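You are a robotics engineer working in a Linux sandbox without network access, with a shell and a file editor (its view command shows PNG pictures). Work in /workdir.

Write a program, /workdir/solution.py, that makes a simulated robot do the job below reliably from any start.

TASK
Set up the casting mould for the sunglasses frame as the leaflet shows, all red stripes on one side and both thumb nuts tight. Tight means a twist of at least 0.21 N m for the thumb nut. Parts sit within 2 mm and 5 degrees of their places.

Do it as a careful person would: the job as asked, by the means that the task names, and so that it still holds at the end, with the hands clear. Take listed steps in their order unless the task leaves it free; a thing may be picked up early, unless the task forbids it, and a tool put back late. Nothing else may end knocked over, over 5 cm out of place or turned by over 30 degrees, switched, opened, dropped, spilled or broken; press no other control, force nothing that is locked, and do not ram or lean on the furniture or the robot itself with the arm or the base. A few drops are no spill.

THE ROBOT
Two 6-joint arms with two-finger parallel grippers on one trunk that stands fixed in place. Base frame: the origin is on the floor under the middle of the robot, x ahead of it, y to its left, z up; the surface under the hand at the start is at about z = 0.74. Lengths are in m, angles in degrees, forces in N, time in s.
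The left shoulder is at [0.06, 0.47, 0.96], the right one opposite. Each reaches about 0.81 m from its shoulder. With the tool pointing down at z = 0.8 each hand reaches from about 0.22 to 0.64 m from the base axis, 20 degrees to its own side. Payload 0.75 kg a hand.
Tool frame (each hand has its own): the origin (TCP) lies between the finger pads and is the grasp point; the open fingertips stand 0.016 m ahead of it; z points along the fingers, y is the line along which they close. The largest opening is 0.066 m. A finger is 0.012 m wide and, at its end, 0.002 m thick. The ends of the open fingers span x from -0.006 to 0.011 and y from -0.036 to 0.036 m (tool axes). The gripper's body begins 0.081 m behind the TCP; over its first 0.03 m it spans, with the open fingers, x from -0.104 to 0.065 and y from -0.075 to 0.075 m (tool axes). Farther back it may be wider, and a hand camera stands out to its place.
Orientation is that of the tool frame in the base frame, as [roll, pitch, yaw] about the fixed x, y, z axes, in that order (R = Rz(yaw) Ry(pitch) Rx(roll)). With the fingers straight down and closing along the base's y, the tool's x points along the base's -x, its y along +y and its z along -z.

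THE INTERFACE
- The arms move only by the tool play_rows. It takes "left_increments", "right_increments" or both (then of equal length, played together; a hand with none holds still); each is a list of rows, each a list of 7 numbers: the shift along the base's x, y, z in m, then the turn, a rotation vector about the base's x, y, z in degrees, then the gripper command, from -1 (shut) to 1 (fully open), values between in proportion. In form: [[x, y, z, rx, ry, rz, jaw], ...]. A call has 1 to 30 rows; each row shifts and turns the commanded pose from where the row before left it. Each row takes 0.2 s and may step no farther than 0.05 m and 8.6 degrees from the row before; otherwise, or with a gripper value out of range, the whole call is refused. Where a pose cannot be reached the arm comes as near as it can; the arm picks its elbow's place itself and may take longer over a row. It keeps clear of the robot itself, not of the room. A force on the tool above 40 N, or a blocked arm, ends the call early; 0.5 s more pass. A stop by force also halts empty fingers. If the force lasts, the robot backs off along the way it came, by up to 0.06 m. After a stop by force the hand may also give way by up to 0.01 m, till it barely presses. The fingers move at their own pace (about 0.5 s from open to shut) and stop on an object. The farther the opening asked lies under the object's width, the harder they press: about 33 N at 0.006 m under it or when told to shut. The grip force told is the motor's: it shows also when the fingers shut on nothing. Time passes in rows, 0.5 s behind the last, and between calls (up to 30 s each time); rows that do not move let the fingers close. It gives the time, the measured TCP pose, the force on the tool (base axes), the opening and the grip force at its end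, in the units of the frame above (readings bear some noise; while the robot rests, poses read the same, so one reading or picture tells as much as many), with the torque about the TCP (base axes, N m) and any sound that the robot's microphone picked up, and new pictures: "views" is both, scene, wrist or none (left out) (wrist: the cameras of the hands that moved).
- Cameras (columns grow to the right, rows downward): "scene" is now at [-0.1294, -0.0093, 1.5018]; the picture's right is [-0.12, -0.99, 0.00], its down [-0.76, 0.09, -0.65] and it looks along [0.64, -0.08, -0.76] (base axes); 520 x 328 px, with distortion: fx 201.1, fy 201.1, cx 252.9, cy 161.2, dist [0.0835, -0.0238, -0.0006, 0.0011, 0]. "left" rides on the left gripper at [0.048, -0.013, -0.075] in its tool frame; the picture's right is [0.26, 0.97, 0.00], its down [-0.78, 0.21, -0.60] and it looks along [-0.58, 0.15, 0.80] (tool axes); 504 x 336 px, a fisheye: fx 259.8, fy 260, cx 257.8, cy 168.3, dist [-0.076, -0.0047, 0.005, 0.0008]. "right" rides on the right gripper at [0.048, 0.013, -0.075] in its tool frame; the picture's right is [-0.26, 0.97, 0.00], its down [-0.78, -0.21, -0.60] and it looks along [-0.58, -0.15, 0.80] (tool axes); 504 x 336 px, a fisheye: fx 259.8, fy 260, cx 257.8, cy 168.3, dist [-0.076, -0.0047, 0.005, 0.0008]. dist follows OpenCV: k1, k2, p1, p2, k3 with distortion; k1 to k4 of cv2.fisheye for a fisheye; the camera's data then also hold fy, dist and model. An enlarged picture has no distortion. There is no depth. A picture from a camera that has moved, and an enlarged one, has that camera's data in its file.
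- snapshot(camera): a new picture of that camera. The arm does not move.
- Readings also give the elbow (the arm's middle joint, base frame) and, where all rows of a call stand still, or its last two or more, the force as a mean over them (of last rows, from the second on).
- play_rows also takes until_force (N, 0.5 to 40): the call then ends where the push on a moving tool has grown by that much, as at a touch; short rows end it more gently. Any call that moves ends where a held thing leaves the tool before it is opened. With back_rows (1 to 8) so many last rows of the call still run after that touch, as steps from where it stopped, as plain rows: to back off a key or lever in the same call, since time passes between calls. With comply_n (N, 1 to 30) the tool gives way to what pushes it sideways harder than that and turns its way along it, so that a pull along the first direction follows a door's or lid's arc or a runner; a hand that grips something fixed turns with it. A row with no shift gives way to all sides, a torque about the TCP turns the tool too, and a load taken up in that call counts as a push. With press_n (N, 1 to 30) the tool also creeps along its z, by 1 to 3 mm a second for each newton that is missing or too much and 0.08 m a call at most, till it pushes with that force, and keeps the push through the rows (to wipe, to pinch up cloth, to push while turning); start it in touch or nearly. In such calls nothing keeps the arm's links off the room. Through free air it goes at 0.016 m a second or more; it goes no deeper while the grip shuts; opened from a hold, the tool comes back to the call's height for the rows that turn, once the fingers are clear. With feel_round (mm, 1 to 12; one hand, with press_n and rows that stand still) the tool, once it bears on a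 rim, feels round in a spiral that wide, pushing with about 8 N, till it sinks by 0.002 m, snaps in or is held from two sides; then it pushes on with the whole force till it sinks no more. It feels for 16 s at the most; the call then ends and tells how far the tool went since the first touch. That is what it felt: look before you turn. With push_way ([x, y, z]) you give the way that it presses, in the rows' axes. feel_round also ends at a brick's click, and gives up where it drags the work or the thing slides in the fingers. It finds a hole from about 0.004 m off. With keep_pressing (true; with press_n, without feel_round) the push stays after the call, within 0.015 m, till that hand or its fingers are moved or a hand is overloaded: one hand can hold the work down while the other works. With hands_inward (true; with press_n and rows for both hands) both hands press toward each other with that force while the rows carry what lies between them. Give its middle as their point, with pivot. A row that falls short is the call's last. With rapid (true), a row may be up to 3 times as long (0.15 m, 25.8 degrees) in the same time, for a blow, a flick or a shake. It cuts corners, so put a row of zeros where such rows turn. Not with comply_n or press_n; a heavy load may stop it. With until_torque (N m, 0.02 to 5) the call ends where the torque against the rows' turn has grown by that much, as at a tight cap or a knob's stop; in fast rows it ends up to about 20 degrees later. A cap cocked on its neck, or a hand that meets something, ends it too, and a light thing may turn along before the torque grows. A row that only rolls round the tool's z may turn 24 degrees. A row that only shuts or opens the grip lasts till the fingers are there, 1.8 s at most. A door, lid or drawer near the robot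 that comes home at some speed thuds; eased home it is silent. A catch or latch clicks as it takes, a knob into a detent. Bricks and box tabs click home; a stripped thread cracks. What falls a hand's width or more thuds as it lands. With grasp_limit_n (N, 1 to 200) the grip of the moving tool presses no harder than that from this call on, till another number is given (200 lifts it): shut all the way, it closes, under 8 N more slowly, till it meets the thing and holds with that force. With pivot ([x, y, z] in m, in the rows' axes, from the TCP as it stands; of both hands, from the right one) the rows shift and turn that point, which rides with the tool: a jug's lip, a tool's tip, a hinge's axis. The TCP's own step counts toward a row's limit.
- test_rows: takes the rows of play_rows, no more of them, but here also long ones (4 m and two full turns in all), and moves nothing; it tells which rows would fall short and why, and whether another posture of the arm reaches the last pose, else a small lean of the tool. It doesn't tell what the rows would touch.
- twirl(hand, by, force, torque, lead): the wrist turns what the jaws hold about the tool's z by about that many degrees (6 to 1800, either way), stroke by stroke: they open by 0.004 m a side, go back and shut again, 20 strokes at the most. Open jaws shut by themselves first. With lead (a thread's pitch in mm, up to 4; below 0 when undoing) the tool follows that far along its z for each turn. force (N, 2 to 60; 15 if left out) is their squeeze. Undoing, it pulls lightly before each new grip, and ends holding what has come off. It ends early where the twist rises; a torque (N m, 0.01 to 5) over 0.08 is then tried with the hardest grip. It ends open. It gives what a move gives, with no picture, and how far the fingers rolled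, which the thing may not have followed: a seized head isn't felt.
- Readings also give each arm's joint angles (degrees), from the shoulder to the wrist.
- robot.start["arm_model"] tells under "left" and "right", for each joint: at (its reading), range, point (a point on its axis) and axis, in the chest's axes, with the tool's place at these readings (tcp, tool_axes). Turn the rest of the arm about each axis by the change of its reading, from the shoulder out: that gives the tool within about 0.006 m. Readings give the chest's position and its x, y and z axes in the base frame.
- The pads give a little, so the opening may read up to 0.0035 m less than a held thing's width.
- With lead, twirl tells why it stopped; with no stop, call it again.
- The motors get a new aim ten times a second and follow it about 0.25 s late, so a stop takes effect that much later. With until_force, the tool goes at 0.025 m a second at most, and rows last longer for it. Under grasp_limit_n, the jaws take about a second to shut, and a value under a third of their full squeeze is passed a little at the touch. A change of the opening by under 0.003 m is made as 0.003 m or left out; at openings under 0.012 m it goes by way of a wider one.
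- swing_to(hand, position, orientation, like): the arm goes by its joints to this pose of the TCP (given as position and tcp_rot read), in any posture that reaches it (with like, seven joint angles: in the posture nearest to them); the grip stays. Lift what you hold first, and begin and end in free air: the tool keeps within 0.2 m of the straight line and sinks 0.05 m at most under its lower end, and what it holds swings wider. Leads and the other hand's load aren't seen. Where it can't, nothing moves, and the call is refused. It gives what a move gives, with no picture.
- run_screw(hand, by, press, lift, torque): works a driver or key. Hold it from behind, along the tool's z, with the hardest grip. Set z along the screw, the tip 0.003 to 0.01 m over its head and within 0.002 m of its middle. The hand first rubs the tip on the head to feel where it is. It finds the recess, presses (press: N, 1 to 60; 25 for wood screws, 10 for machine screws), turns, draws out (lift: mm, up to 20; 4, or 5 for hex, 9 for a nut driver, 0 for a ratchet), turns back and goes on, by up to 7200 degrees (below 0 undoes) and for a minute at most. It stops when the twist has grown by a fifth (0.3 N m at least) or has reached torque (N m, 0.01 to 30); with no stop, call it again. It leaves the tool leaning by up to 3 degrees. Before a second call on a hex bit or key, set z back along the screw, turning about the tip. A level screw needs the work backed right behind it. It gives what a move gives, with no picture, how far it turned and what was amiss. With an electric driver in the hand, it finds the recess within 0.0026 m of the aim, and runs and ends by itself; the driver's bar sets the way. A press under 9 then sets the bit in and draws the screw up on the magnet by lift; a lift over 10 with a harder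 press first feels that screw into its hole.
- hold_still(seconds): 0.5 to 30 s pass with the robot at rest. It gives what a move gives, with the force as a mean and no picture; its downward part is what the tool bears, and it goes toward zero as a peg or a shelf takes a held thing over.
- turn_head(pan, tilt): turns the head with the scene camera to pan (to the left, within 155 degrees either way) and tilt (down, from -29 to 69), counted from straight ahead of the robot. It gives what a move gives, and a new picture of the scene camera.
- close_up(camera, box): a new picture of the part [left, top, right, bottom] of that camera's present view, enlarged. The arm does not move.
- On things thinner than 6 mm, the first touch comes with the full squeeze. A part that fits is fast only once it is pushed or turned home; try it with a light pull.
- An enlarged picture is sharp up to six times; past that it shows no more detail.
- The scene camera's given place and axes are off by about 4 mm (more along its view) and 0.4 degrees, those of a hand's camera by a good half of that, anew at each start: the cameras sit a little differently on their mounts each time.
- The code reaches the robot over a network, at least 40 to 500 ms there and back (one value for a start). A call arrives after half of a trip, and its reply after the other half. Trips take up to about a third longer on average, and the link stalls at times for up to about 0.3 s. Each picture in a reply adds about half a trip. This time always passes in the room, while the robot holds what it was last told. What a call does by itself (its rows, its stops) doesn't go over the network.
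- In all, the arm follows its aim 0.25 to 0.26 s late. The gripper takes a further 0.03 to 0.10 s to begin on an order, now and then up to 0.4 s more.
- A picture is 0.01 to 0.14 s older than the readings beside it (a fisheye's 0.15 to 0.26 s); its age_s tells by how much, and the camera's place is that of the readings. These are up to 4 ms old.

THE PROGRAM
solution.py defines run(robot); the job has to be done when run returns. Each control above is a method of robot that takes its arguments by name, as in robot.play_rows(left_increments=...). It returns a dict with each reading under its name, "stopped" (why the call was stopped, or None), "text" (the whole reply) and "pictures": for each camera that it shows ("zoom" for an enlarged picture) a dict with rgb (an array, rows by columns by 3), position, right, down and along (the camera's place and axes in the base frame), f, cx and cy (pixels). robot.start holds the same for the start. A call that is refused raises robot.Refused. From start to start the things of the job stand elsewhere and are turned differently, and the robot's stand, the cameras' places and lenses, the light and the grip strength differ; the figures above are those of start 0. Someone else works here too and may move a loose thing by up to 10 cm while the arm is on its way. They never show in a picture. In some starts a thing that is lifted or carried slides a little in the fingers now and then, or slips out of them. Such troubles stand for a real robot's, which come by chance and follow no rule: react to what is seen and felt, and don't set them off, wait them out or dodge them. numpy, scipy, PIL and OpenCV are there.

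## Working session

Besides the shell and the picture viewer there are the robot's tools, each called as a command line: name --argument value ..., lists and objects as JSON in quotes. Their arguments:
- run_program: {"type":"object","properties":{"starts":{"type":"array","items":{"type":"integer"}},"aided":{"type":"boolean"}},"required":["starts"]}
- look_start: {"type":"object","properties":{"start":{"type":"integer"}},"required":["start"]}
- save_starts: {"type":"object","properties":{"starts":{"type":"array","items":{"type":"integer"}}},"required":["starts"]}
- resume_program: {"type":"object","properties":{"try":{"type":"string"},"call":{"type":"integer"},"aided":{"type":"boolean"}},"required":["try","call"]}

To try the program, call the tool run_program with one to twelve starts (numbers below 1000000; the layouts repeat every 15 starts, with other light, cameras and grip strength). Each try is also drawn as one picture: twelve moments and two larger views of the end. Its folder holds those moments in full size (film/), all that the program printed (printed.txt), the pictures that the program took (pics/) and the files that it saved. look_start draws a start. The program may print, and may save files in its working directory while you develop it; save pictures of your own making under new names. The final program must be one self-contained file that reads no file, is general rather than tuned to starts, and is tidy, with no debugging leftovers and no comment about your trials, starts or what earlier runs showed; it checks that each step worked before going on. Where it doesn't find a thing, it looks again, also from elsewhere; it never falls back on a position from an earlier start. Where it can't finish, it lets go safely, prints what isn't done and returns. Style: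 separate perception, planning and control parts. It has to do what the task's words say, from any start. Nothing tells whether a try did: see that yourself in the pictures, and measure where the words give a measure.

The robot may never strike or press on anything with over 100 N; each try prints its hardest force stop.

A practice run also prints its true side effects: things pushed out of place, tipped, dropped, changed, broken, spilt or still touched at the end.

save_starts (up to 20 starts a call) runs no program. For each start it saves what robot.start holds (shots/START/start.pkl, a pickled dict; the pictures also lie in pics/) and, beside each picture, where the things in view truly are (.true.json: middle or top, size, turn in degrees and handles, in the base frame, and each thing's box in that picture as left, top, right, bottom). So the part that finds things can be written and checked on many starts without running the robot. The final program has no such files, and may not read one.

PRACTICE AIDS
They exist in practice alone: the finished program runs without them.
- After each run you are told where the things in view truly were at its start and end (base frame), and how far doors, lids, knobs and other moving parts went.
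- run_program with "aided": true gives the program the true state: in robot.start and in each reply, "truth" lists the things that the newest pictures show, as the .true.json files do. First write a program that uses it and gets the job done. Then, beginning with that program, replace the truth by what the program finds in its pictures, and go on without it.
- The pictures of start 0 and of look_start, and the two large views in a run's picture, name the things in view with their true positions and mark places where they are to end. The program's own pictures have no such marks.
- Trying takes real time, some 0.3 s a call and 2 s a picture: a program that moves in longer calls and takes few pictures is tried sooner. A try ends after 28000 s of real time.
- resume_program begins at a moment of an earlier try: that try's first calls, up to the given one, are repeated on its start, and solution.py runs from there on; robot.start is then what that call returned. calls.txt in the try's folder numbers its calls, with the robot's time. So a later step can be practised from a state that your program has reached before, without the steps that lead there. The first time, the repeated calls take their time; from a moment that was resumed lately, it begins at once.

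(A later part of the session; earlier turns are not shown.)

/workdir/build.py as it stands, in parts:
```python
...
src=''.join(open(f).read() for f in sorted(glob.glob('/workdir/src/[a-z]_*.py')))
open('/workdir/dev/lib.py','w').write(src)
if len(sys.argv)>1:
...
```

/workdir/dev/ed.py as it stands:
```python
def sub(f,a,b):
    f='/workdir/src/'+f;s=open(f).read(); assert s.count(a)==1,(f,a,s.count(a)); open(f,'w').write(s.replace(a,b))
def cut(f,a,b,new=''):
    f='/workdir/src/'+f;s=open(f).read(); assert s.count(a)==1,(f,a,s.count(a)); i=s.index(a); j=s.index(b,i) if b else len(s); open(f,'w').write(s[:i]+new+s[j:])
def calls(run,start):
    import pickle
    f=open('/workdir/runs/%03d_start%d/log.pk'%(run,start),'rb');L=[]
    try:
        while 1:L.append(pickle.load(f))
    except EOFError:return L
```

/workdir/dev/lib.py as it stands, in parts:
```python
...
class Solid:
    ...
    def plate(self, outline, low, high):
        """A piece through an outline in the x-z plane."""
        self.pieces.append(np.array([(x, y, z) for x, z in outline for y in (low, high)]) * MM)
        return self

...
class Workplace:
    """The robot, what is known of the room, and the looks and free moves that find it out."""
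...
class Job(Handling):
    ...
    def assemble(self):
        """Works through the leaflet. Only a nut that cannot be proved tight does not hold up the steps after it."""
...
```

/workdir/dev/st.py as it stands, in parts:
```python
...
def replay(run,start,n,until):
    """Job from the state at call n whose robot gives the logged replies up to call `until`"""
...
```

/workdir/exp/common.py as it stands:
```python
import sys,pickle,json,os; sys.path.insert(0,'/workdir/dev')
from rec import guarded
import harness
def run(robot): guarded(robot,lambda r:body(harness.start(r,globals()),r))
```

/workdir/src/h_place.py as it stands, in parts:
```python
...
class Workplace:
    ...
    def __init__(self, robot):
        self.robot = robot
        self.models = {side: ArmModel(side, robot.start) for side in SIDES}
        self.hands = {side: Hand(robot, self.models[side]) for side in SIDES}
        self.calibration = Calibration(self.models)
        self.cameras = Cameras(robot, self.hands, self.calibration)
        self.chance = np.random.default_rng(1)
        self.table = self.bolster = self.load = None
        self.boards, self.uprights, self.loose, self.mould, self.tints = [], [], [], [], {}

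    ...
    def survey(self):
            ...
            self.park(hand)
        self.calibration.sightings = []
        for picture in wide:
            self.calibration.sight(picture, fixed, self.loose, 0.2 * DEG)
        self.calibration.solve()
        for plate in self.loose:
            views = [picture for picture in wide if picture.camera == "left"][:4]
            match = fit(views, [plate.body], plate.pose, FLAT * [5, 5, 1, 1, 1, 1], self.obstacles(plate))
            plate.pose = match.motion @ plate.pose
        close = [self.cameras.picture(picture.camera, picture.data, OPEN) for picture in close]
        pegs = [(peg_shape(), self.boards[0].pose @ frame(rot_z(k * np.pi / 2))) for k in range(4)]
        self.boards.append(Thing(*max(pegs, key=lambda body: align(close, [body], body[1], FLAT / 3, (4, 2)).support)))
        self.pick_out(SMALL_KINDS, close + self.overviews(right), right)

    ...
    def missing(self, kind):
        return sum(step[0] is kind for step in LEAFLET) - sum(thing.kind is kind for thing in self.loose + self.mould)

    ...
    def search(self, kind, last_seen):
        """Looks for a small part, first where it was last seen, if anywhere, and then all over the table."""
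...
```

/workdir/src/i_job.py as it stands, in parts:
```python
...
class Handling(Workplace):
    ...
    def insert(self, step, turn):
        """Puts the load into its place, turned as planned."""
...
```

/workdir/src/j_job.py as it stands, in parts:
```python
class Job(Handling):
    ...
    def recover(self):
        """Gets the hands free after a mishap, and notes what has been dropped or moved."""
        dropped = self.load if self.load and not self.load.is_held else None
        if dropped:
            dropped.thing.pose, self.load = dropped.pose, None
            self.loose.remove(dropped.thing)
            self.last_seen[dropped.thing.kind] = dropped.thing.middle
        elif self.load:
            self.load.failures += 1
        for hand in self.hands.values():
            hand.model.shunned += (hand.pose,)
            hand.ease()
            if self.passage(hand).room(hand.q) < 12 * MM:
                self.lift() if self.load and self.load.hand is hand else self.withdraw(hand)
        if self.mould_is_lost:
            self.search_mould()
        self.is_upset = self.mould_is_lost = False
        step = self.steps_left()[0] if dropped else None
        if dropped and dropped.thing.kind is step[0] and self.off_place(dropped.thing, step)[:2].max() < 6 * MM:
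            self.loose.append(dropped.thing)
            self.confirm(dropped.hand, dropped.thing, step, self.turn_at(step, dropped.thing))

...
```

```bash
cd /workdir && grep -n "last_seen\|\.home" src/*.py && cat src/c_parts.py
```

```text
src/f_plan.py:211:            return [Station(models, kind, grips, thing.pose if thing.home is None else thing.home, obstacles)]
src/h_place.py:149:    def search(self, kind, last_seen):
src/h_place.py:152:        for place in [last_seen, *((x + dx, y + dy) for dy in (0, -0.28, -0.45, 0.28) for dx in (-0.12, 0.08))]:
src/i_job.py:32:        self.last_seen, self.mould_is_lost = {}, False
src/i_job.py:56:        self.last_seen[thing.kind] = thing.middle
src/i_job.py:82:        thing.home = thing.pose if thing.home is None else thing.home
src/j_job.py:92:            self.search_plate(kind) if kind.large else self.search(kind, self.last_seen.get(kind))
src/j_job.py:209:            self.last_seen[dropped.thing.kind] = dropped.thing.middle


class Kind:
    """A sort of part: its shape, the turns that leave it alike, and where the fingertips may pinch it.

    A pinch is a point in the part, the bearing of the line along which the fingers close, and the width there.
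    `entry` is how far the part travels from the mouth of its place to its seat, and `slip` how much of that
    it may go by itself. `lies` holds the other ways in which it rests: tipped by an angle towards a bearing.
    """

    def __init__(self, name, colour, solid, pinches, entry, slip, folds=1, flips=False, lies=(), rolls=(0,), cap=99):
        self.name, self.colour, self.solid, self.pinches, self.rolls = name, colour, solid.finish(), pinches, rolls
        self.entry, self.slip, self.round, self.large = entry * MM, slip * MM, folds > 2, solid.radius > 0.05
        rests = [rot_y(tilt * DEG) @ rot_z(-bearing * DEG) for tilt, bearing in ((0, 0), *lies)]
        self.rests = np.array([frame(axes, -(axes @ solid.middle) * [1, 1, 0] - UP * (solid.corners @ axes[2]).min())
                               for axes in rests])
        self.height, self.cap = solid.corners[:, 2].max(), cap * MM
        self.turns = np.array([frame(rot_z(2 * np.pi * k / folds)) for k in range(folds)])
        self.alike = np.r_[self.turns, frame(rot_y(np.pi), UP * self.height) @ self.turns] if flips else self.turns

    def probes(self):
        """Points within the part, and points a little outside it."""
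        low, high = self.solid.corners.min(0) - 4 * MM, self.solid.corners.max(0) + 4 * MM
        points = np.random.default_rng(0).uniform(low, high, (6000, 3))
        depth = np.min([(points @ planes[:, :3].T + planes[:, 3]).max(1) for planes in self.solid.planes], axis=0)
        shows = points[:, 2] > self.height - self.cap
        return points[shows & (depth < 0)][:60], points[shows & (depth > 1.5 * MM) & (depth < 4 * MM)][:60]


class Thing:
    """A body in the room.

    A part knows where it was first picked up, its step of the leaflet once it is in the mould, whether that is done,
    how often it was found sitting badly and, for a nut, whether it has met its seat and how many strokes proved it tight.
    """

    home, step, done, faults, snug, proofs = None, None, False, 0, False, 0

    def __init__(self, solid, pose, kind=None, colours=()):
        self.solid, self.pose, self.kind = solid, pose, kind
        self.colours = [kind.colour] + ["pale"] * (kind.colour == "grey") if kind else colours

    @property
    def body(self):
        return self.solid, self.pose

    @property
    def middle(self):
        return apply(self.pose, self.solid.middle)


ROUND = 24
STUD, STUD_TOP = 97, 70
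BOARD, BLOCKS = 12 * MM, 19 * MM
THREAD, TIGHT = 7.5 * MM, 0.21
LENS = np.array([(24, 17), (23.4, 18.4), (22.1, 19), (-23.5, 19), (-24.8, 18.4), (-25.4, 17), (-25.3, 9.8), (-24, 1.3),
                 (-18.8, -12.9), (-16.1, -15.5), (-9.8, -18.3), (-6.1, -19), (6, -19), (9.4, -18.5), (16.4, -15.8),
                 (18.9, -13.2), (20.2, -10.4), (23.6, 1.9), (24, 5.1)])
NOSE = rounded([(4.5, 10), (-4.5, 10), (-9, -10), (9, -10)], 2)


def mirrored(outline, side):
    return (outline * [side, 1])[::side]


def pin_shape(radius, height, chamfer):
    return Solid(0.7).prism(circle(radius), 0, height, chamfer, chamfer)


def lens_kind(colour, side):
    solid = Solid(1).prism(mirrored(LENS, side), 0, 22, 1.2, 1.2).hole(circle(4.5), 22, 1.2, True)
    pinches = [((0, 0, 14), 90, 38), ((0, 0, 16.5), 90, 38), ((-0.7 * side, 10, 14), 0, 49.4)]
    return Kind(colour + " lens core", colour, solid, pinches, 16, 1.5, lies=[(90, 90), (180, 0)])


def plate_shape(height, chamfer, level, gap, rim):
    """What the cavity plate and the cover share: the stripe, the holes for studs and pins, the places of the cores."""
    solid = Solid(1.2).prism(box(224, 60, 5), 0, height, top=chamfer)
    for side in (-1, 1):
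        solid.hole(circle(4.65, STUD * side), height, chamfer).hole(circle(3.35, 82 * side, -20 * side), height, chamfer)
        solid.hole(mirrored(grown(LENS, gap) + [35, 0], side), level, rim)
        solid.hole(box(6 + 2 * gap, 10 + 2 * gap, 0, 68 * side, 11), level, rim)
    solid.hole(grown(NOSE, gap) + [0, -9], level, rim)
    return solid.mark(np.insert(box(60, 5.2, 0, 30, height / 2), 1, -30, axis=1))


def cavity_shape():
    solid = plate_shape(14, 0.4, 9, 0.35, 0)
    return solid.hole(circle(4.45, -35), 4).hole(circle(4.45, 35), 4)


def cover_shape():
    solid = plate_shape(12, 0.6, 12, 0.75, 0.6).hole(circle(4.35, 0, 18), 12, 0.6)
    return solid.hole(circle(3.45, -68, -17), 12, 0.6).hole(circle(3.45, 68, -17), 12, 0.6)


def bar_shape():
    solid = Solid(1.2).prism(box(220, 18, 3), 0, 8, top=0.6)
    return solid.hole(circle(4.65, -STUD), 8, 0.6).hole(circle(4.65, STUD), 8, 0.6)


def bolster_shape():
    solid = Solid(1.2).prism(box(248, 90, 6), 0, 14, top=0.5)
    for side in (-1, 1):
        solid.turned([(3.95, 14), (3.95, STUD_TOP - 1.8), (3, STUD_TOP)], STUD * side, stands=True)
        solid.hole(circle(4.15, 35 * side), 14, 0.5)
    return solid.mark(np.c_[box(60, 6, 0, 30, -38), np.full(4, 14)]).finish()


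def board_shape():
    return Solid(3).prism(box(250, 250), 0, 12).finish()


def peg_shape():
    """What stands up from the board of the small parts."""
    solid = Solid(0.8).turned([(3.3, 12), (3.3, 22)], 22, -28, True).turned([(3.3, 12), (3.3, 22)], 22, -89.5, True)
    return solid.prism(box(14.4, 21.6, 0, 22, 36), 12, 18.5).prism(box(14.4, 21.6, 0, 22, 92), 12, 18.5).finish()


def on_axis(width, *heights):
    return [((0, 0, z), 0, width) for z in heights]


ON_SIDE, ON_HEAD = (90, 0), (180, 0)
CORE_PIN = Kind("core pin", "pale", pin_shape(4, 28, 1.2), on_axis(8, 19, 22), 8, 1, ROUND, True, [ON_SIDE], cap=3)
GUIDE_PIN = Kind("guide pin", "black", pin_shape(3, 22, 1), on_axis(6, 15, 17.5), 10, 1, ROUND, True, [ON_SIDE])
BLUE_CORE, YELLOW_CORE = lens_kind("blue", -1), lens_kind("yellow", 1)
INSERT = Kind("hinge insert", "yellow", Solid(0.7).prism(box(6, 10), 0, 22, 1, 1),
              [((0, 0, z), bearing, width) for z in (15, 17.5) for bearing, width in ((0, 6), (90, 10))],
              5, 1.5, 2, True, [ON_SIDE, (90, 90)])
NOSE_CORE = Kind("nose core", "orange", Solid(0.8).prism(NOSE, 0, 22, 1.2, 1.2),
                 [pinch for z in (15, 17.5) for pinch in (((0, 0, z), 90, 20), ((0, -3, z), 0, 17.5))],
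                 10, 1.5, 1, True, [(90, -90), (90, 12.7)])
CAVITY = Kind("cavity plate", "grey", cavity_shape(), [((0, 0, z), 90, 60) for z in (4.5, 6, 8)], 56, 2)
COVER = Kind("cover plate", "teal", cover_shape(), [((0, 0, z), 90, 60) for z in (4, 5.5, 7)], 42, 2)
BAR = Kind("clamp bar", "black", bar_shape(), [((0, 0, z), 90, 18) for z in (3, 4.5)], 30, 8,
           rolls=(0, -10, 10, -19, 19, -26, 26))
WASHER = Kind("washer", "pale", Solid(0.7).prism(circle(10), 0, 5, 0.3, 0.3).hole(circle(4.35), 5, 1, True), on_axis(20, 0.8, 2),
              22, 4, ROUND, True)
NUT = Kind("thumb nut", "yellow", Solid(0.8).prism(circle(8.5), 0, 5).prism(circle(13.85), 5, 15).hole(circle(4.35), 15, 0, True),
           on_axis(28, 8, 10), 17, 0, ROUND, lies=[ON_SIDE, ON_HEAD])
FUNNEL = Kind("funnel", "red", Solid(1).prism(circle(4), 0, 7, bottom=0.8).prism(circle(6.9), 7, 18)
              .turned([(6.9, 18), (16.9, 33.6), (16.9, 45)]).hole(circle(13.9), 45), on_axis(34, 37, 39.5),
              7, 0, ROUND, lies=[(70, 0), ON_HEAD])
RISER = Kind("riser", "pale", Solid(0.8).prism(circle(3.1), 0, 7, bottom=0.6).prism(circle(6), 7, 45).hole(circle(2.95), 45),
             on_axis(12, 27, 35, 40), 7, 0, ROUND, lies=[ON_SIDE, ON_HEAD])
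STUD_FOOT = Kind("stud", "pale", pin_shape(4, 20, 1), on_axis(8, 7, 10), 0, 0, ROUND)

# The leaflet: each part's kind and its place on the bolster, with x to the right and y to the back.
LEAFLET = [(CORE_PIN, 35, 0, 6), (CORE_PIN, -35, 0, 6),
           (CAVITY, 0, 0, 14),
           (BLUE_CORE, -35, 0, 18), (YELLOW_CORE, 35, 0, 18),
           (INSERT, -68, 11, 18), (INSERT, 68, 11, 18), (NOSE_CORE, 0, -9, 18),
           (GUIDE_PIN, -82, 20, 18), (GUIDE_PIN, 82, -20, 18),
           (COVER, 0, 0, 28),
           (BAR, 0, 0, 40),
           (WASHER, -STUD, 0, 48), (WASHER, STUD, 0, 48),
           (NUT, -STUD, 0, 53), (NUT, STUD, 0, 53),
           (FUNNEL, 0, 18, 33), (RISER, -68, -17, 33), (RISER, 68, -17, 33)]


def finger_ring(back, front, inner, outer, z):
    return box(front - back, outer - inner, 0, (front + back) / 2, (inner + outer) / 2), z


FINGERTIP = Solid(0.8).loft([finger_ring(-20.2, 19.3, 5.4, 24.6, -36), finger_ring(-0.9, 9.2, 0, 1.4, 16)]).finish()
FINGER = (Solid(3).loft([finger_ring(-20.2, 19.3, 5.4, 24.6, -36), finger_ring(-0.9, 9.2, 0, 1.4, 16)])
          .loft([finger_ring(-22, 22, 7, 28, -78), finger_ring(-30, 30, 6.8, 29, -54), finger_ring(-25, 28, 6, 28, -42),
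                 finger_ring(-20.2, 19.3, 5.4, 24.6, -36)]).finish())
RAIL = Solid(5).prism(box(50, 154, 0, -5), -102, -78).finish()
PALM = (Solid(5).prism(box(58, 162, 0, -5), -106, -74).prism(box(70, 62, 0, -6), -220, -106)
        .plate([(20, -84), (45, -74), (57, -70), (68, -81), (60, -96), (20, -96)], -25, 25)
        .plate([(-104, -93), (-120, -117), (-75, -142), (-40, -140), (-40, -117)], -28, 28).finish())
FOREARM = Solid(10).prism(box(90, 90), -20, 330).finish()
UPPER_ARM = Solid(10).prism(box(90, 100), 100, 340).finish()
PINCH = np.array([4, 0, 15.5]) * MM


def hand_bodies(tool, width, palm=RAIL, finger=FINGER):
    """The fingers and the body behind them."""
    fingers = [(finger, tool @ frame(np.diag([1, side, 1]), (0, side * width / 2, 0))) for side in (1, -1)]
    return fingers + [(palm, tool)] * bool(palm)


# Colours as redness, blueness and brightness counted from the table's, each with how far it may stray.
COLOURS = {"table": ((0, 0, -0.2), (0.03, 0.04, 0.35)), "wood": ((0.28, -0.21, 0.1), (0.07, 0.1, 0.5)),
           "grey": ((0.13, 0.1, 0.2), (0.045, 0.07, 0.4)), "teal": ((-0.65, -0.05, -0.2), (0.25, 0.15, 0.6)),
           "black": ((0.1, 0.05, -1.7), (0.25, 0.25, 0.45)), "red": ((1.25, -0.3, -0.6), (0.25, 0.25, 1)),
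           "blue": ((-0.3, 0.57, -0.3), (0.2, 0.15, 1)), "orange": ((0.7, -0.72, -0.2), (0.1, 0.25, 0.7)),
           "yellow": ((0.32, -1.25, -0.4), (0.13, 0.36, 1)), "pale": ((0.17, 0.02, 0.1), (0.05, 0.065, 0.7))}

DECK = Thing(Solid(20).prism(box(500, 1200, 0, -70), 0, 100).finish(), frame(None, UP * TABLE), colours=COLOURS)


def likeness(tints, colour):
    """From 0 to 1. Where the picture is burnt out, a colour looks less red than it is."""
    middle, spread = np.float32(COLOURS[colour])
    off, burnt = tints[..., :3] - middle, tints[..., 3]
    off[..., 0] += np.clip(-off[..., 0], 0, 0.15 * burnt)
    off[..., 1] -= np.clip(off[..., 1], 0, 0.3 * burnt * max(-middle[1], 0))
    return (1 - burnt * (colour == "table")) / (1 + (off ** 2 @ spread ** -2) ** 2 / 9)
```

```bash
cd /workdir && cat > /tmp/e2.py <<'EOF'
import sys;sys.path.insert(0,'/workdir/dev')
from ed import *
sub('i_job.py',"        self.last_seen, self.mould_is_lost = {}, False\n","        self.mould_is_lost = False\n")
sub('i_job.py',"        self.last_seen[thing.kind] = thing.middle\n","        self.lost[thing.kind] = thing\n")
sub('j_job.py',"            self.last_seen[dropped.thing.kind] = dropped.thing.middle\n","            self.lost[dropped.thing.kind] = dropped.thing\n")
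sub('j_job.py',"self.search(kind, self.last_seen.get(kind))","self.search(kind)")
sub('h_place.py',"self.loose, self.mould, self.tints = [], [], [], [], {}","self.loose, self.mould, self.tints, self.lost = [], [], [], [], {}, {}")
sub('h_place.py',"def search(self, kind, last_seen):","def search(self, kind):")
sub('h_place.py',"""        for place in [last_seen, *((x + dx, y + dy) for dy in (0, -0.28, -0.45, 0.28) for dx in (-0.12, 0.08))]:
            if place is not None and self.missing(kind):
""","""        last_seen = [self.lost[kind].middle] if kind in self.lost else []
        for place in last_seen + [(x + dx, y + dy) for dy in (0, -0.28, -0.45, 0.28) for dx in (-0.12, 0.08)]:
            if self.missing(kind):
""")
sub('h_place.py',"""                plate.pose = match.motion @ plate.pose
                self.loose += [plate] * bool(match.support > 0.55)
""","""                plate.pose, plate.home = match.motion @ plate.pose, self.lost.get(kind, plate).home
                self.loose += [plate] * bool(match.support > 0.55)
""")
EOF
python3 /tmp/e2.py && python3 build.py && cat exp/a.py dev/harness.py build.py && cat src/d_vision.py
```

```text
def body(J,r):
    try:
        if not J.bolster: J.prepare()
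        J.assemble()
    except Trouble as t: r.note('FAILED',t)
    J.attempt(J.clear_hands,times=3)
    r.note('DONE' if not J.steps_left() else 'NOT DONE %s'%[LEAFLET.index(s) for s in J.steps_left()])
import traceback,pickle,json,sys,numpy as np,cv2,glob
def over(P,bodies,others=()):
    im=P.data['rgb'].copy();_,uv,_=P.edge_points(bodies,others)
    for u,v in uv: im[int(round(v)),int(round(u))]=(255,0,255)
    return im
def saver(G,r):
    names={id(v):k for k,v in G.items() if isinstance(v,G['Kind']) or isinstance(v,G['Solid']) or isinstance(v,type) and v.__module__==G['Job'].__module__}
    names.update({id(v.solid):k+'.solid' for k,v in G.items() if isinstance(v,G['Kind'])})
    class P(pickle.Pickler):
        def persistent_id(s,o): return 'robot' if o is r else names.get(id(o))
    return P
def loader(G,r,path):
    class U(pickle.Unpickler):
        def persistent_load(s,k): return r if k=='robot' else G[k[:-6]].solid if k.endswith('.solid') else G[k]
    return U(open(path,'rb')).load()
def start(r,G):
    globals().update({k:G[k] for k in('MM','DEG','apply','inverse','to_twist','frame','rot_z','rotation_vector','Job','Hand','Thing','Move','Match')})
    P=saver(G,r)
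    def save(J):
        pic=J.table.picture;pic.__dict__.pop('grain',None)
        P(open('state_%04d.pk'%r.n,'wb')).dump(J);r.note('STATE',r.n)
    Job.save=save
    def report(s,what,thing=None,*a):
        out=[]
        for x in a:
            if isinstance(x,Match): out.append('sup %.2f n %d'%(x.support,x.count))
            elif isinstance(x,Move):
                q=[s.models[x.side].joints_for(p@x.grip.pose)/DEG for p in(x.start,x.end)];lean=[np.arccos(np.clip(-(p@x.grip.pose)[2,2],-1,1))/DEG for p in(x.start,x.end)]
                out.append('%s cost %.2f w%.0f final %s lean %.0f>%.0f q %s end %s'%(x.side,x.cost,x.grip.width/MM,x.final,*lean,q[1].round(0),(x.end[:3,3]/MM).round(0)))
            elif isinstance(x,np.ndarray) and x.shape==(6,): out.append('%s %s'%(x[:3]/MM,x[3:]/DEG))
            elif isinstance(x,Exception) and not isinstance(x,G['Trouble']): out.append('BUG %r %s'%(x,' < '.join('%s:%d'%(f.name,f.lineno) for f in traceback.extract_tb(x.__traceback__)[::-1])))
            else: out.append(str(x))
        r.note(' ',what,thing.kind.name if getattr(thing,'kind',None) else '',*out)
        if what in('step','stroke'): save(s)
        if what in('wrench','nut') and r.truth:
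            if what=='wrench': r.snapshot(camera='left' if thing.step[1]<0 else 'right')
            r.note('YAW',*['%s %d'%(t['name'][:5],t['yaw']) for t in r.truth if t['name'][:5] in('cover','clamp') or 'nut' in t['name'] and t['centre'][2]>.79 and abs(t['centre'][1]-thing.middle[1])<.04])
        if what in('seat','nut') and r.truth: truth(r,s,thing.kind)
    G['Workplace'].report=report
    fit=G['fit']
    def fit_(pictures,bodies,anchor,spread,others=(),**k):
        m=fit(pictures,bodies,anchor,spread,others,**k);who=sys._getframe(1).f_code.co_name
        if who not in('sight','lay_flat','survey'):
            t=to_twist(inverse(anchor)@m.motion@anchor);r.note('     fit',who,'mm',t[:3]/MM,'deg',t[3:]/DEG,'sup %.2f n %d'%(m.support,m.count))
            ims=[over(P,[(s,m.motion@p) for s,p in bodies],others) for P in pictures[:3]];r.show(who,np.hstack([np.pad(i,((0,504-len(i)),(0,0),(0,0))) for i in ims]))
        return m
    G['fit']=fit_;nu=Hand.nudge
    def nudge(s,goal,point,*a,**k):
        q0=s.q;o=nu(s,goal,point,*a,**k);e=s.error(goal,point)
        r.note('       nudge z%.1f'%(apply(goal,point)[2]/MM-740),'err',rot_z(-s.q[0])@e[:3]/MM,e[3:]/DEG,'dq',(s.q-q0)[:3]/DEG,'F',s.force.round(0),'w%.1f'%(s.width/MM))
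        r.mark(goal=goal,point=point,q=s.q,aim=s.model.backward(s.command));return o
    Hand.nudge=nudge
    if r.start.get('time',0)>0.5:
        path=open('/workdir/exp/from.txt').read().strip();r.n=int(path[-7:-3]);J=loader(G,r,path);r.note('RESUMED',path);return J
    return Job(r)
def truth(r,J,kind=None):
    B=[t for t in r.truth or() if 'bolster' in t['name']]
    r.note('TRUTH',*['%s %s'%(t['name'][:7],np.round(np.array(t['centre'])*1e3).astype(int)) for t in r.truth or() if kind is None or kind.name.split()[-1] in t['name'] and abs(t['centre'][1]+.07)<.15 or 'bolster' in t['name']])
import glob,sys,re
src=''.join(open(f).read() for f in sorted(glob.glob('/workdir/src/[a-z]_*.py')))
open('/workdir/dev/lib.py','w').write(src)
if len(sys.argv)>1:
    if sys.argv[1]=='final':
        src=re.sub(r'(?m)^ *(self\.report\(.*|.*# dev)\n','',src).replace('    def report(self, *what):\n        pass\n\n','')
        assert 'report' not in src
        compile(src,'solution.py','exec')
    else: src+='\n\n'+open('/workdir/exp/common.py').read()+open(sys.argv[1]).read()
    open('/workdir/solution.py','w').write(src)


# ======================================================================================
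# Perception
# ======================================================================================

class Picture:
    """One picture with its lens, its camera's pose and whatever of the hand stands in it."""

    def __init__(self, data, pose, blockers=()):
        self.data, self.pose, self.blockers = data, pose, list(blockers)
        self.rgb = cv2.GaussianBlur(data["rgb"].astype(np.float32), (0, 0), 0.7)
        self.size = np.array(self.rgb.shape[1::-1])
        self.focal = np.array([data["f"], data.get("fy", data["f"])])
        self.centre = np.array([data["cx"], data["cy"]])

    @property
    def eye(self):
        return self.pose[:3, 3]

    def tints(self):
        """Redness, blueness and brightness, as logarithms, and whether the red is burnt out."""
        logs, burnt = np.log(self.rgb + 8), np.clip((self.rgb[..., 0] - 244) / 8, 0, 1)
        return np.dstack([logs[..., 0] - logs[..., 1], logs[..., 2] - logs[..., 1], logs.mean(2), burnt])

    def free_of(self, bodies):
        """One where none of the bodies stands in the picture, else zero."""
        free = np.ones(self.size[::-1], np.float32)
        for solid, pose in bodies:
            for piece in solid.pieces:
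                corners = apply(pose, piece)
                depth = (corners - self.eye) @ self.pose[:3, 2] - 0.02
                ahead, behind = corners[depth > 0], corners[depth <= 0]
                share = depth[depth > 0, None, None] / (depth[depth > 0, None, None] - depth[depth <= 0, None])
                cut = (ahead[:, None] + share * (behind - ahead[:, None])).reshape(-1, 3)
                if len(ahead):
                    cv2.fillConvexPoly(free, cv2.convexHull(self.pixels(np.r_[ahead, cut]).astype(np.int32)), 0)
        return cv2.erode(free, np.ones((7, 7)))

    def grain(self):
        """The direction of the edges, as a doubled angle, weighted by how clear they are."""
        across, down = (cv2.Sobel(self.rgb, cv2.CV_32F, *order, scale=1 / 8) for order in ((1, 0), (0, 1)))
        doubled = np.dstack([(across ** 2 - down ** 2).sum(2), 2 * (across * down).sum(2)])
        return doubled / ((across ** 2 + down ** 2).sum(2, keepdims=True) + 25)

    def pixels(self, points):
        local = (points - self.eye) @ self.pose[:3, :3]
        xy, z = local[..., :2], local[..., 2:]
        k = self.data.get("dist")
        if self.data.get("model") == "fisheye":
            r = np.linalg.norm(xy, axis=-1, keepdims=True) + 1e-12
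            angle = np.minimum(np.arctan2(r, z), 1.5)
            xy = xy / r * angle * np.polyval([k[3], k[2], k[1], k[0], 1], angle ** 2)
        else:
            xy = xy / np.maximum(z, 1e-4)
            if k is not None:
                r2 = np.minimum((xy ** 2).sum(-1, keepdims=True), 3.0)
                xy = (xy * (np.polyval([k[4], k[1], k[0], 1], r2) + 2 * (xy @ [k[3], k[2]])[..., None])
                      + r2 * [k[3], k[2]])
        return self.centre + self.focal * xy

    def inside(self, pixels, border=3):
        return ((pixels > border) & (pixels < self.size - 1 - border)).all(-1)

    def blocked(self, points, others=()):
        """Which points are hidden by the hand or by other bodies."""
        hidden = np.zeros(len(points), bool)
        for bodies, margin in ((self.blockers, 1.2 * MM), (others, -0.25 * MM)):
            for solid, pose in bodies:
                back = inverse(pose)
                hidden |= solid.hides(apply(back, points), apply(back, self.eye), margin)
        return hidden

    def sample(self, image, pixels):
        flat = pixels.reshape(-1, 2).astype(np.float32)
        padded = np.resize(flat, (len(flat) // 1024 + 1, 1024, 2))
        values = cv2.remap(image, padded, None, cv2.INTER_LINEAR, borderMode=cv2.BORDER_REPLICATE)
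        return values.reshape(-1, *image.shape[2:])[:len(flat)].reshape(pixels.shape[:-1] + image.shape[2:])

    def edge_points(self, bodies, others=(), apart=0.0):
        """The bodies' edge points that show, with their pixels and their normals in the picture."""
        points, ways = [], []
        for k, (solid, pose) in enumerate(bodies):
            eye = apply(inverse(pose), self.eye)
            seen = solid.seen_edges(eye)
            pitch = solid.spacing * MM * self.focal[0] / np.linalg.norm(eye - solid.middle)
            seen = seen[::max(1, int(apart / pitch))]
            world = apply(pose, solid.points[seen])
            keep = np.flatnonzero(self.inside(self.pixels(world)))
            keep = keep[~self.blocked(world[keep], [*bodies[:k], *bodies[k + 1:], *others])]
            points.append(world[keep])
            ways.append(solid.ways[seen[keep]] @ pose[:3, :3].T)
        points = np.concatenate(points)
        pixels = self.pixels(points)
        along = unit(self.pixels(points + 1e-4 * np.concatenate(ways)) - pixels)
        return points, pixels, along[:, ::-1] * [-1, 1]

    def steps_across(self, pixels, normals, reach):
        """The steps in colour along each normal: how far off each one lies and how strong it is."""
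        ticks = np.arange(-reach - 2, reach + 3)
        lines = pixels[:, None] + ticks[:, None] * normals[:, None]
        aside = normals[:, None, ::-1] * [-1, 1]
        profile = self.sample(self.rgb, np.stack([lines - aside, lines, lines + aside])).mean(0)
        slope = np.linalg.norm(profile[:, 2:] - profile[:, :-2], axis=-1) / 2
        before, at, after = slope[:, :-2], slope[:, 1:-1], slope[:, 2:]
        peak = (at >= before) & (at > after) & (at > 1.5)
        offsets = ticks[2:-2] + 0.5 * (before - after) / np.minimum(before - 2 * at + after, -1e-6)
        return offsets * peak, np.minimum(at, 12) * peak


class Match:
    """How a body lies on the edges in pictures: the motion that brought it there and how well it fits."""

    def __init__(self, motion, information, support, count):
        self.motion, self.information, self.support, self.count = motion, information, support, count


def align(pictures, bodies, anchor, spread, reaches, others=(), local=np.eye(4)):
    """The rigid motion of the bodies, from a first guess on, that lays their edges on those in the pictures.

    `spread` is how far they may be off, along and about the axes of `anchor`.
    `reaches` are the distances in pixels within which edges are sought, round by round.
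    """
    prior = np.diag(1 / np.square(spread))
    for reach in reaches:
        now = anchor @ local
        moved = [(solid, now @ inverse(anchor) @ pose) for solid, pose in bodies]
        rows = []
        for picture in pictures:
            points, pixels, normals = picture.edge_points(moved, others, apart=max(3, reach / 2))
            if len(points):
                probes = picture.pixels(points[:, None] + 1e-5 * now[:3, :3].T) - pixels[:, None]
                slide = (probes * normals[:, None]).sum(-1) / 1e-5
                turn = np.cross(apply(inverse(now), points), slide)
                rows.append((np.c_[slide, turn], *picture.steps_across(pixels, normals, reach)))
        if not rows:
            return Match(np.eye(4), np.zeros((6, 6)), 0.0, 0)
        jacobian, offsets, strengths = map(np.concatenate, zip(*rows))
        step = np.zeros(6)
        for sigma in np.geomspace(reach / 1.5, max(reach / 6, 0.7), 7):
            weights = strengths * np.exp(-0.5 * ((offsets - (jacobian @ step)[:, None]) / sigma) ** 2)
            total = weights.sum(1)
            targets, trust = (weights * offsets).sum(1) / (total + 1e-9), total / (total + 2)
            weighted = jacobian.T * trust / (4 * sigma ** 2)
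            information = weighted @ jacobian
            step = np.linalg.solve(information + prior, weighted @ targets - prior @ to_twist(local))
        local = local @ from_twist(step)
    return Match(anchor @ local @ inverse(anchor), information, trust.mean(), len(trust))


def distinct(twists, merit, apart, count):
    """The best few twists that lie apart from each other."""
    chosen = []
    while len(chosen) < count and np.isfinite(merit).any():
        chosen.append(twists[merit.argmax()])
        merit = np.where((np.abs(twists - chosen[-1]) < apart).all(1), -np.inf, merit)
    return np.array(chosen)


def scan(picture, bodies, anchor, spread, others):
    """A few rough guesses at the bodies' motion, from a random search over the whole spread."""
    points, pixels, normals = picture.edge_points(bodies, others, apart=5)
    if len(points) < 8:
        return []
    some = np.linspace(0, len(points) - 1, min(len(points), 160)).astype(int)
    points, doubled = apply(inverse(anchor), points[some]), normals[some] @ [1, 1j]
    doubled = np.c_[(doubled ** 2).real, (doubled ** 2).imag]
    levers = np.abs(picture.pixels(apply(anchor @ from_twist(np.diag(spread)), points)) - pixels[some]).mean((1, 2))
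    chance = np.random.default_rng(0)
    twists, blur = chance.normal(size=(1500, 6)) * spread, max(levers.max() / 3, 1.5)
    while True:
        tried = picture.pixels(apply(anchor @ from_twist(twists), points))
        grain = picture.sample(cv2.GaussianBlur(picture.grain, (0, 0), blur), tried)
        merit = (grain * doubled).sum(2).mean(1)
        step = spread * np.minimum(blur / (levers + 1e-9), 0.6)
        best = distinct(twists, merit * np.exp(-0.01 * ((twists / spread) ** 2).sum(1)), spread * 2 * blur / (levers + 1e-9), 6)
        if blur < 2.2:
            return list(from_twist(best[:4]))
        twists, blur = np.r_[best, np.repeat(best, 120, 0) + chance.normal(size=(120 * len(best), 6)) * step], blur / 2


def fit(pictures, bodies, anchor, spread, others=()):
    """The best match of the bodies within the spread; the first picture guides the search."""
    guesses = [np.eye(4)] + scan(pictures[0], bodies, anchor, spread, others)
    matches = [align(pictures, bodies, anchor, spread, (9, 5, 3), others, guess) for guess in guesses]
    most = max(match.count for match in matches) + 1
    return max(matches, key=lambda match: match.support * (match.count / most) ** 0.3
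               - 0.002 * np.sum((to_twist(inverse(anchor) @ match.motion @ anchor) / spread) ** 2))


class Sighting:
    """Where a fixed body was seen to lie in a camera's frame, and how sure that is."""

    def __init__(self, camera, joints, target, picture, anchor, match):
        self.camera, self.joints, self.target = camera, joints, target
        self.anchor = inverse(target.pose) @ anchor
        self.seen = inverse(picture.pose) @ match.motion @ anchor
        loose = np.diag([1 / 0.05 ** 2] * 3 + [1 / 0.3 ** 2] * 3)
        scatter = np.diag([(0.2 * MM) ** 2] * 3 + [(0.08 * DEG) ** 2] * 3)
        self.whiten = np.linalg.inv(np.linalg.cholesky(np.linalg.inv(match.information + loose) + scatter))


class Calibration:
    """Finds the errors of the joint readings and camera mounts, and the places of the fixed bodies."""

    ARM_SPREAD = np.r_[np.array([1.2, 1.2, 1.2, 3, 3, 3]) * DEG, [0.6 * MM] * 3, [0.25 * DEG] * 3]
    HEAD_SPREAD = np.r_[[6 * MM] * 3, [0.5 * DEG] * 3]

    def __init__(self, models):
        self.models = models
        self.head_errors = np.zeros(6)
        self.sightings = []

    def camera_pose(self, camera, joints):
        """The true pose of a hand's camera at these joint readings, or of the head's at this given pose."""
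        if camera == "scene":
            return joints @ from_twist(self.head_errors)
        return self.models[camera].true_pose(joints) @ self.models[camera].mount

    def misfit(self, sighting):
        expected = inverse(self.camera_pose(sighting.camera, sighting.joints)) @ sighting.target.pose
        return sighting.whiten @ to_twist(inverse(sighting.seen) @ expected @ sighting.anchor)

    def find_mount(self, picture, width):
        """Sets a hand's camera on its mount by where it sees the fingertips."""
        model = self.models[picture.camera]
        match = align([Picture(picture.data, model.given_mount)], hand_bodies(np.eye(4), width, None, FINGERTIP),
                      frame(None, PINCH), np.r_[[4 * MM] * 3, [0.05 * DEG] * 3], (16, 10, 6, 3))
        return (inverse(match.motion) @ model.given_mount)[:3, 3]

    def sight(self, picture, targets, others, doubt):
        """Notes where the picture shows the fixed bodies; its camera may be off by the doubt."""
        picture.pose = self.camera_pose(picture.camera, picture.joints)
        bodies = [thing.body for thing in targets + others]
        picture.pose = inverse(fit([picture], bodies, picture.pose, np.repeat([0.15 * doubt, doubt], 3)).motion) @ picture.pose
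        for target in targets:
            anchor = raised(target.pose, 13 * MM)
            match = align([picture], [target.body], anchor, np.repeat([5 * MM, DEG], 3), (4, 2),
                          [thing.body for thing in targets + others if thing is not target])
            if match.count > 40 and match.support > 0.5:
                self.sightings.append(Sighting(picture.camera, picture.joints, target, picture, anchor, match))

    def solve(self):
        targets = list(dict.fromkeys(sighting.target for sighting in self.sightings))
        spread = np.r_[self.ARM_SPREAD, self.ARM_SPREAD, self.HEAD_SPREAD]
        state = np.r_[self.models["right"].errors, self.models["left"].errors, self.head_errors,
                      [v for target in targets for v in (*target.pose[:2, 3], yaw_of(target.pose))]]
        columns = {"right": range(12), "left": range(12, 24), "scene": range(24, 30)}

        def adopt(x):
            self.models["right"].errors, self.models["left"].errors = x[:12], x[12:24]
            self.head_errors = x[24:30]
            for target, (px, py, yaw) in zip(targets, x[30:].reshape(-1, 3)):
                target.pose = flat_frame(px, py, target.pose[2, 3], yaw)

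        jacobians = np.zeros((len(self.sightings), 6, len(state)))
        for turn in range(6):
            adopt(state)
            misfits = np.array([self.misfit(sighting) for sighting in self.sightings])
            for column in range(len(state)) if turn in (0, 3) else ():
                adopt(state + 1e-6 * (np.arange(len(state)) == column))
                for k, sighting in enumerate(self.sightings):
                    if column in columns[sighting.camera] or (column - 30) // 3 == targets.index(sighting.target):
                        jacobians[k, :, column] = (self.misfit(sighting) - misfits[k]) / 1e-6
            trust = 1 / np.sqrt(1 + (misfits ** 2).sum(1) / 12) ** (0.5 if turn < 2 else 1)
            rows = np.vstack([np.concatenate(jacobians * trust[:, None, None]), np.eye(30, len(state)) / spread[:, None]])
            wanted = -np.r_[(misfits * trust[:, None]).ravel(), state[:30] / spread]
            state = state + np.linalg.lstsq(rows, wanted, rcond=None)[0]
        adopt(state)


class Cameras:
    """Takes pictures and gives them their true camera poses."""

    def __init__(self, robot, hands, calibration):
        self.robot, self.hands, self.calibration = robot, hands, calibration
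        self.latest = dict(robot.start["pictures"])

    def picture(self, camera, data, width=None):
        if camera == "scene":
            joints = camera_frame(data)
            blockers = [body for hand in self.hands.values() for body in hand_bodies(hand.pose, hand.width)]
        else:
            hand = self.hands[camera]
            joints = hand.model.joints_at(data)
            blockers = hand_bodies(hand.model.true_pose(joints), width or hand.width)
        picture = Picture(data, self.calibration.camera_pose(camera, joints), blockers)
        picture.camera, picture.joints = camera, joints
        return picture

    def wide(self, camera):
        self.latest[camera] = self.robot.snapshot(camera=camera)["pictures"][camera]
        return self.picture(camera, self.latest[camera])

    def close(self, camera, points, border=6):
        """An enlarged picture that holds these points."""
        if camera == "scene":
            pose = self.calibration.camera_pose(camera, camera_frame(self.latest[camera]))
        else:
            pose = self.calibration.camera_pose(camera, self.hands[camera].q)
        lens = Picture(self.latest[camera], pose)
        pixels = lens.pixels(np.atleast_2d(points)).clip(0, lens.size)
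        shape = lens.size / lens.size[0] if camera == "scene" else np.ones(2)
        half = np.minimum(max(((np.ptp(pixels, axis=0) / 2 + border) / shape).max(), 36) * shape, lens.size / 2)
        middle = np.clip((pixels.min(0) + pixels.max(0)) / 2, half, lens.size - half)
        corners = [int(round(v)) for v in (*(middle - half), *(middle + half))]
        return self.picture(camera, self.robot.close_up(camera=camera, box=corners)["pictures"]["zoom"])
```

```bash
cd /workdir/dev && ls ../runs/034_start110/state_* | tr '\n' ' ' | sed 's#../runs/034_start110/##g'; cat > sm.py <<'EOF'
from st import *
import traceback
def rep(s,what,thing=None,*a): print(' ',what,getattr(getattr(thing,'kind',None),'name',''),*[x for x in a if isinstance(x,(str,int,float,Exception))])
Workplace.report=rep
import sys
run,start,n,until=map(int,sys.argv[1:5])
J=replay(run,start,n,until);J.lost={}
try: J.assemble()
except Done: print('replayed')
EOF

```

```text
state_0133.pk state_0173.pk state_0209.pk state_0268.pk state_0302.pk state_0341.pk state_0397.pk state_0435.pk state_0465.pk state_0508.pk state_0539.pk state_0578.pk state_0659.pk state_0699.pk state_0833.pk state_0893.pk state_0897.pk state_0931.pk state_1010.pk state_1047.pk state_1179.pk state_1318.pk state_1452.pk state_1586.pk state_1659.pk state_1677.pk state_1744.pk state_1796.pk state_1834.pk state_1870.pk state_1902.pk state_1921.pk state_1941.pk state_1959.pk state_1979.pk state_1999.pk state_2017.pk state_2039.pk state_2084.pk state_2119.pk state_2134.pk state_2152.pk state_2168.pk state_2187.pk state_2203.pk state_2221.pk state_2237.pk state_2286.pk state_2305.pk state_2340.pk state_2377.pk 
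```

```bash
cd /workdir/dev && time python3 sm.py 34 110 578 659 2>&1 | tail -30
```

```text
    from scipy._lib.array_api_compat import (
    ...<11 lines>...
    )
    from numpy import *  # noqa: F403  # pyright: ignore[reportWildcardImportFromLibrary]
    ^^^^^^^^^^^^^^^^^^^
  File "<frozen importlib._bootstrap>", line 1418, in _handle_fromlist
  File "<frozen importlib._bootstrap>", line 1420, in _handle_fromlist
    import numpy.testing as testing
    from ._private import extbuild
    import pathlib
    from ._local import *
    import ntpath
  File "<frozen importlib._bootstrap>", line 1360, in _find_and_load
  File "<frozen importlib._bootstrap>", line 1331, in _find_and_load_unlocked
  File "<frozen importlib._bootstrap>", line 935, in _load_unlocked
  File "<frozen importlib._bootstrap>", line 1176, in exec_module
  File "<frozen ntpath>", line 172, in <module>
  File "/workdir/dev/nt.py", line 5, in <module>
    run=int(sys.argv[1]);L=[c for c in calls(run,st) if 'r' in c]
                                       ~~~~~^^^^^^^^
  File "/workdir/dev/ed.py", line 7, in calls
    f=open('/workdir/runs/%03d_start%d/log.pk'%(run,start),'rb');L=[]
FileNotFoundError: [Errno 2] No such file or directory: '/workdir/runs/034_start578/log.pk'
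real	0m0.821s
user	0m0.571s
sys	0m0.131s
```

```bash
cd /workdir/dev && mv nt.py nut_tw.py && rm -f __pycache__/nt.* && time python3 sm.py 34 110 578 659 2>&1 | tail -12
```

```text
Setback: (655, 'play_rows', 'snapshot').
  step  11 clamp bar
  TROUBLE  (656, 'play_rows', 'close_up')
Setback: (656, 'play_rows', 'close_up').
  step  11 clamp bar
  TROUBLE  (658, 'play_rows', 'snapshot')
Setback: (658, 'play_rows', 'snapshot').
  step  11 clamp bar
  TROUBLE  (659, 'play_rows', 'close_up')
Setback: (659, 'play_rows', 'close_up').
  step  11 clamp bar
replayed
real	0m17.657s
user	0m16.438s
sys	0m0.451s
```

```bash
cd /workdir && python3 build.py exp/a.py && python3 -m py_compile solution.py && df -h . | tail -1 && du -sh runs
```

```text
/dev/vda        252G   26G   56G  32% /
25G	runs
```

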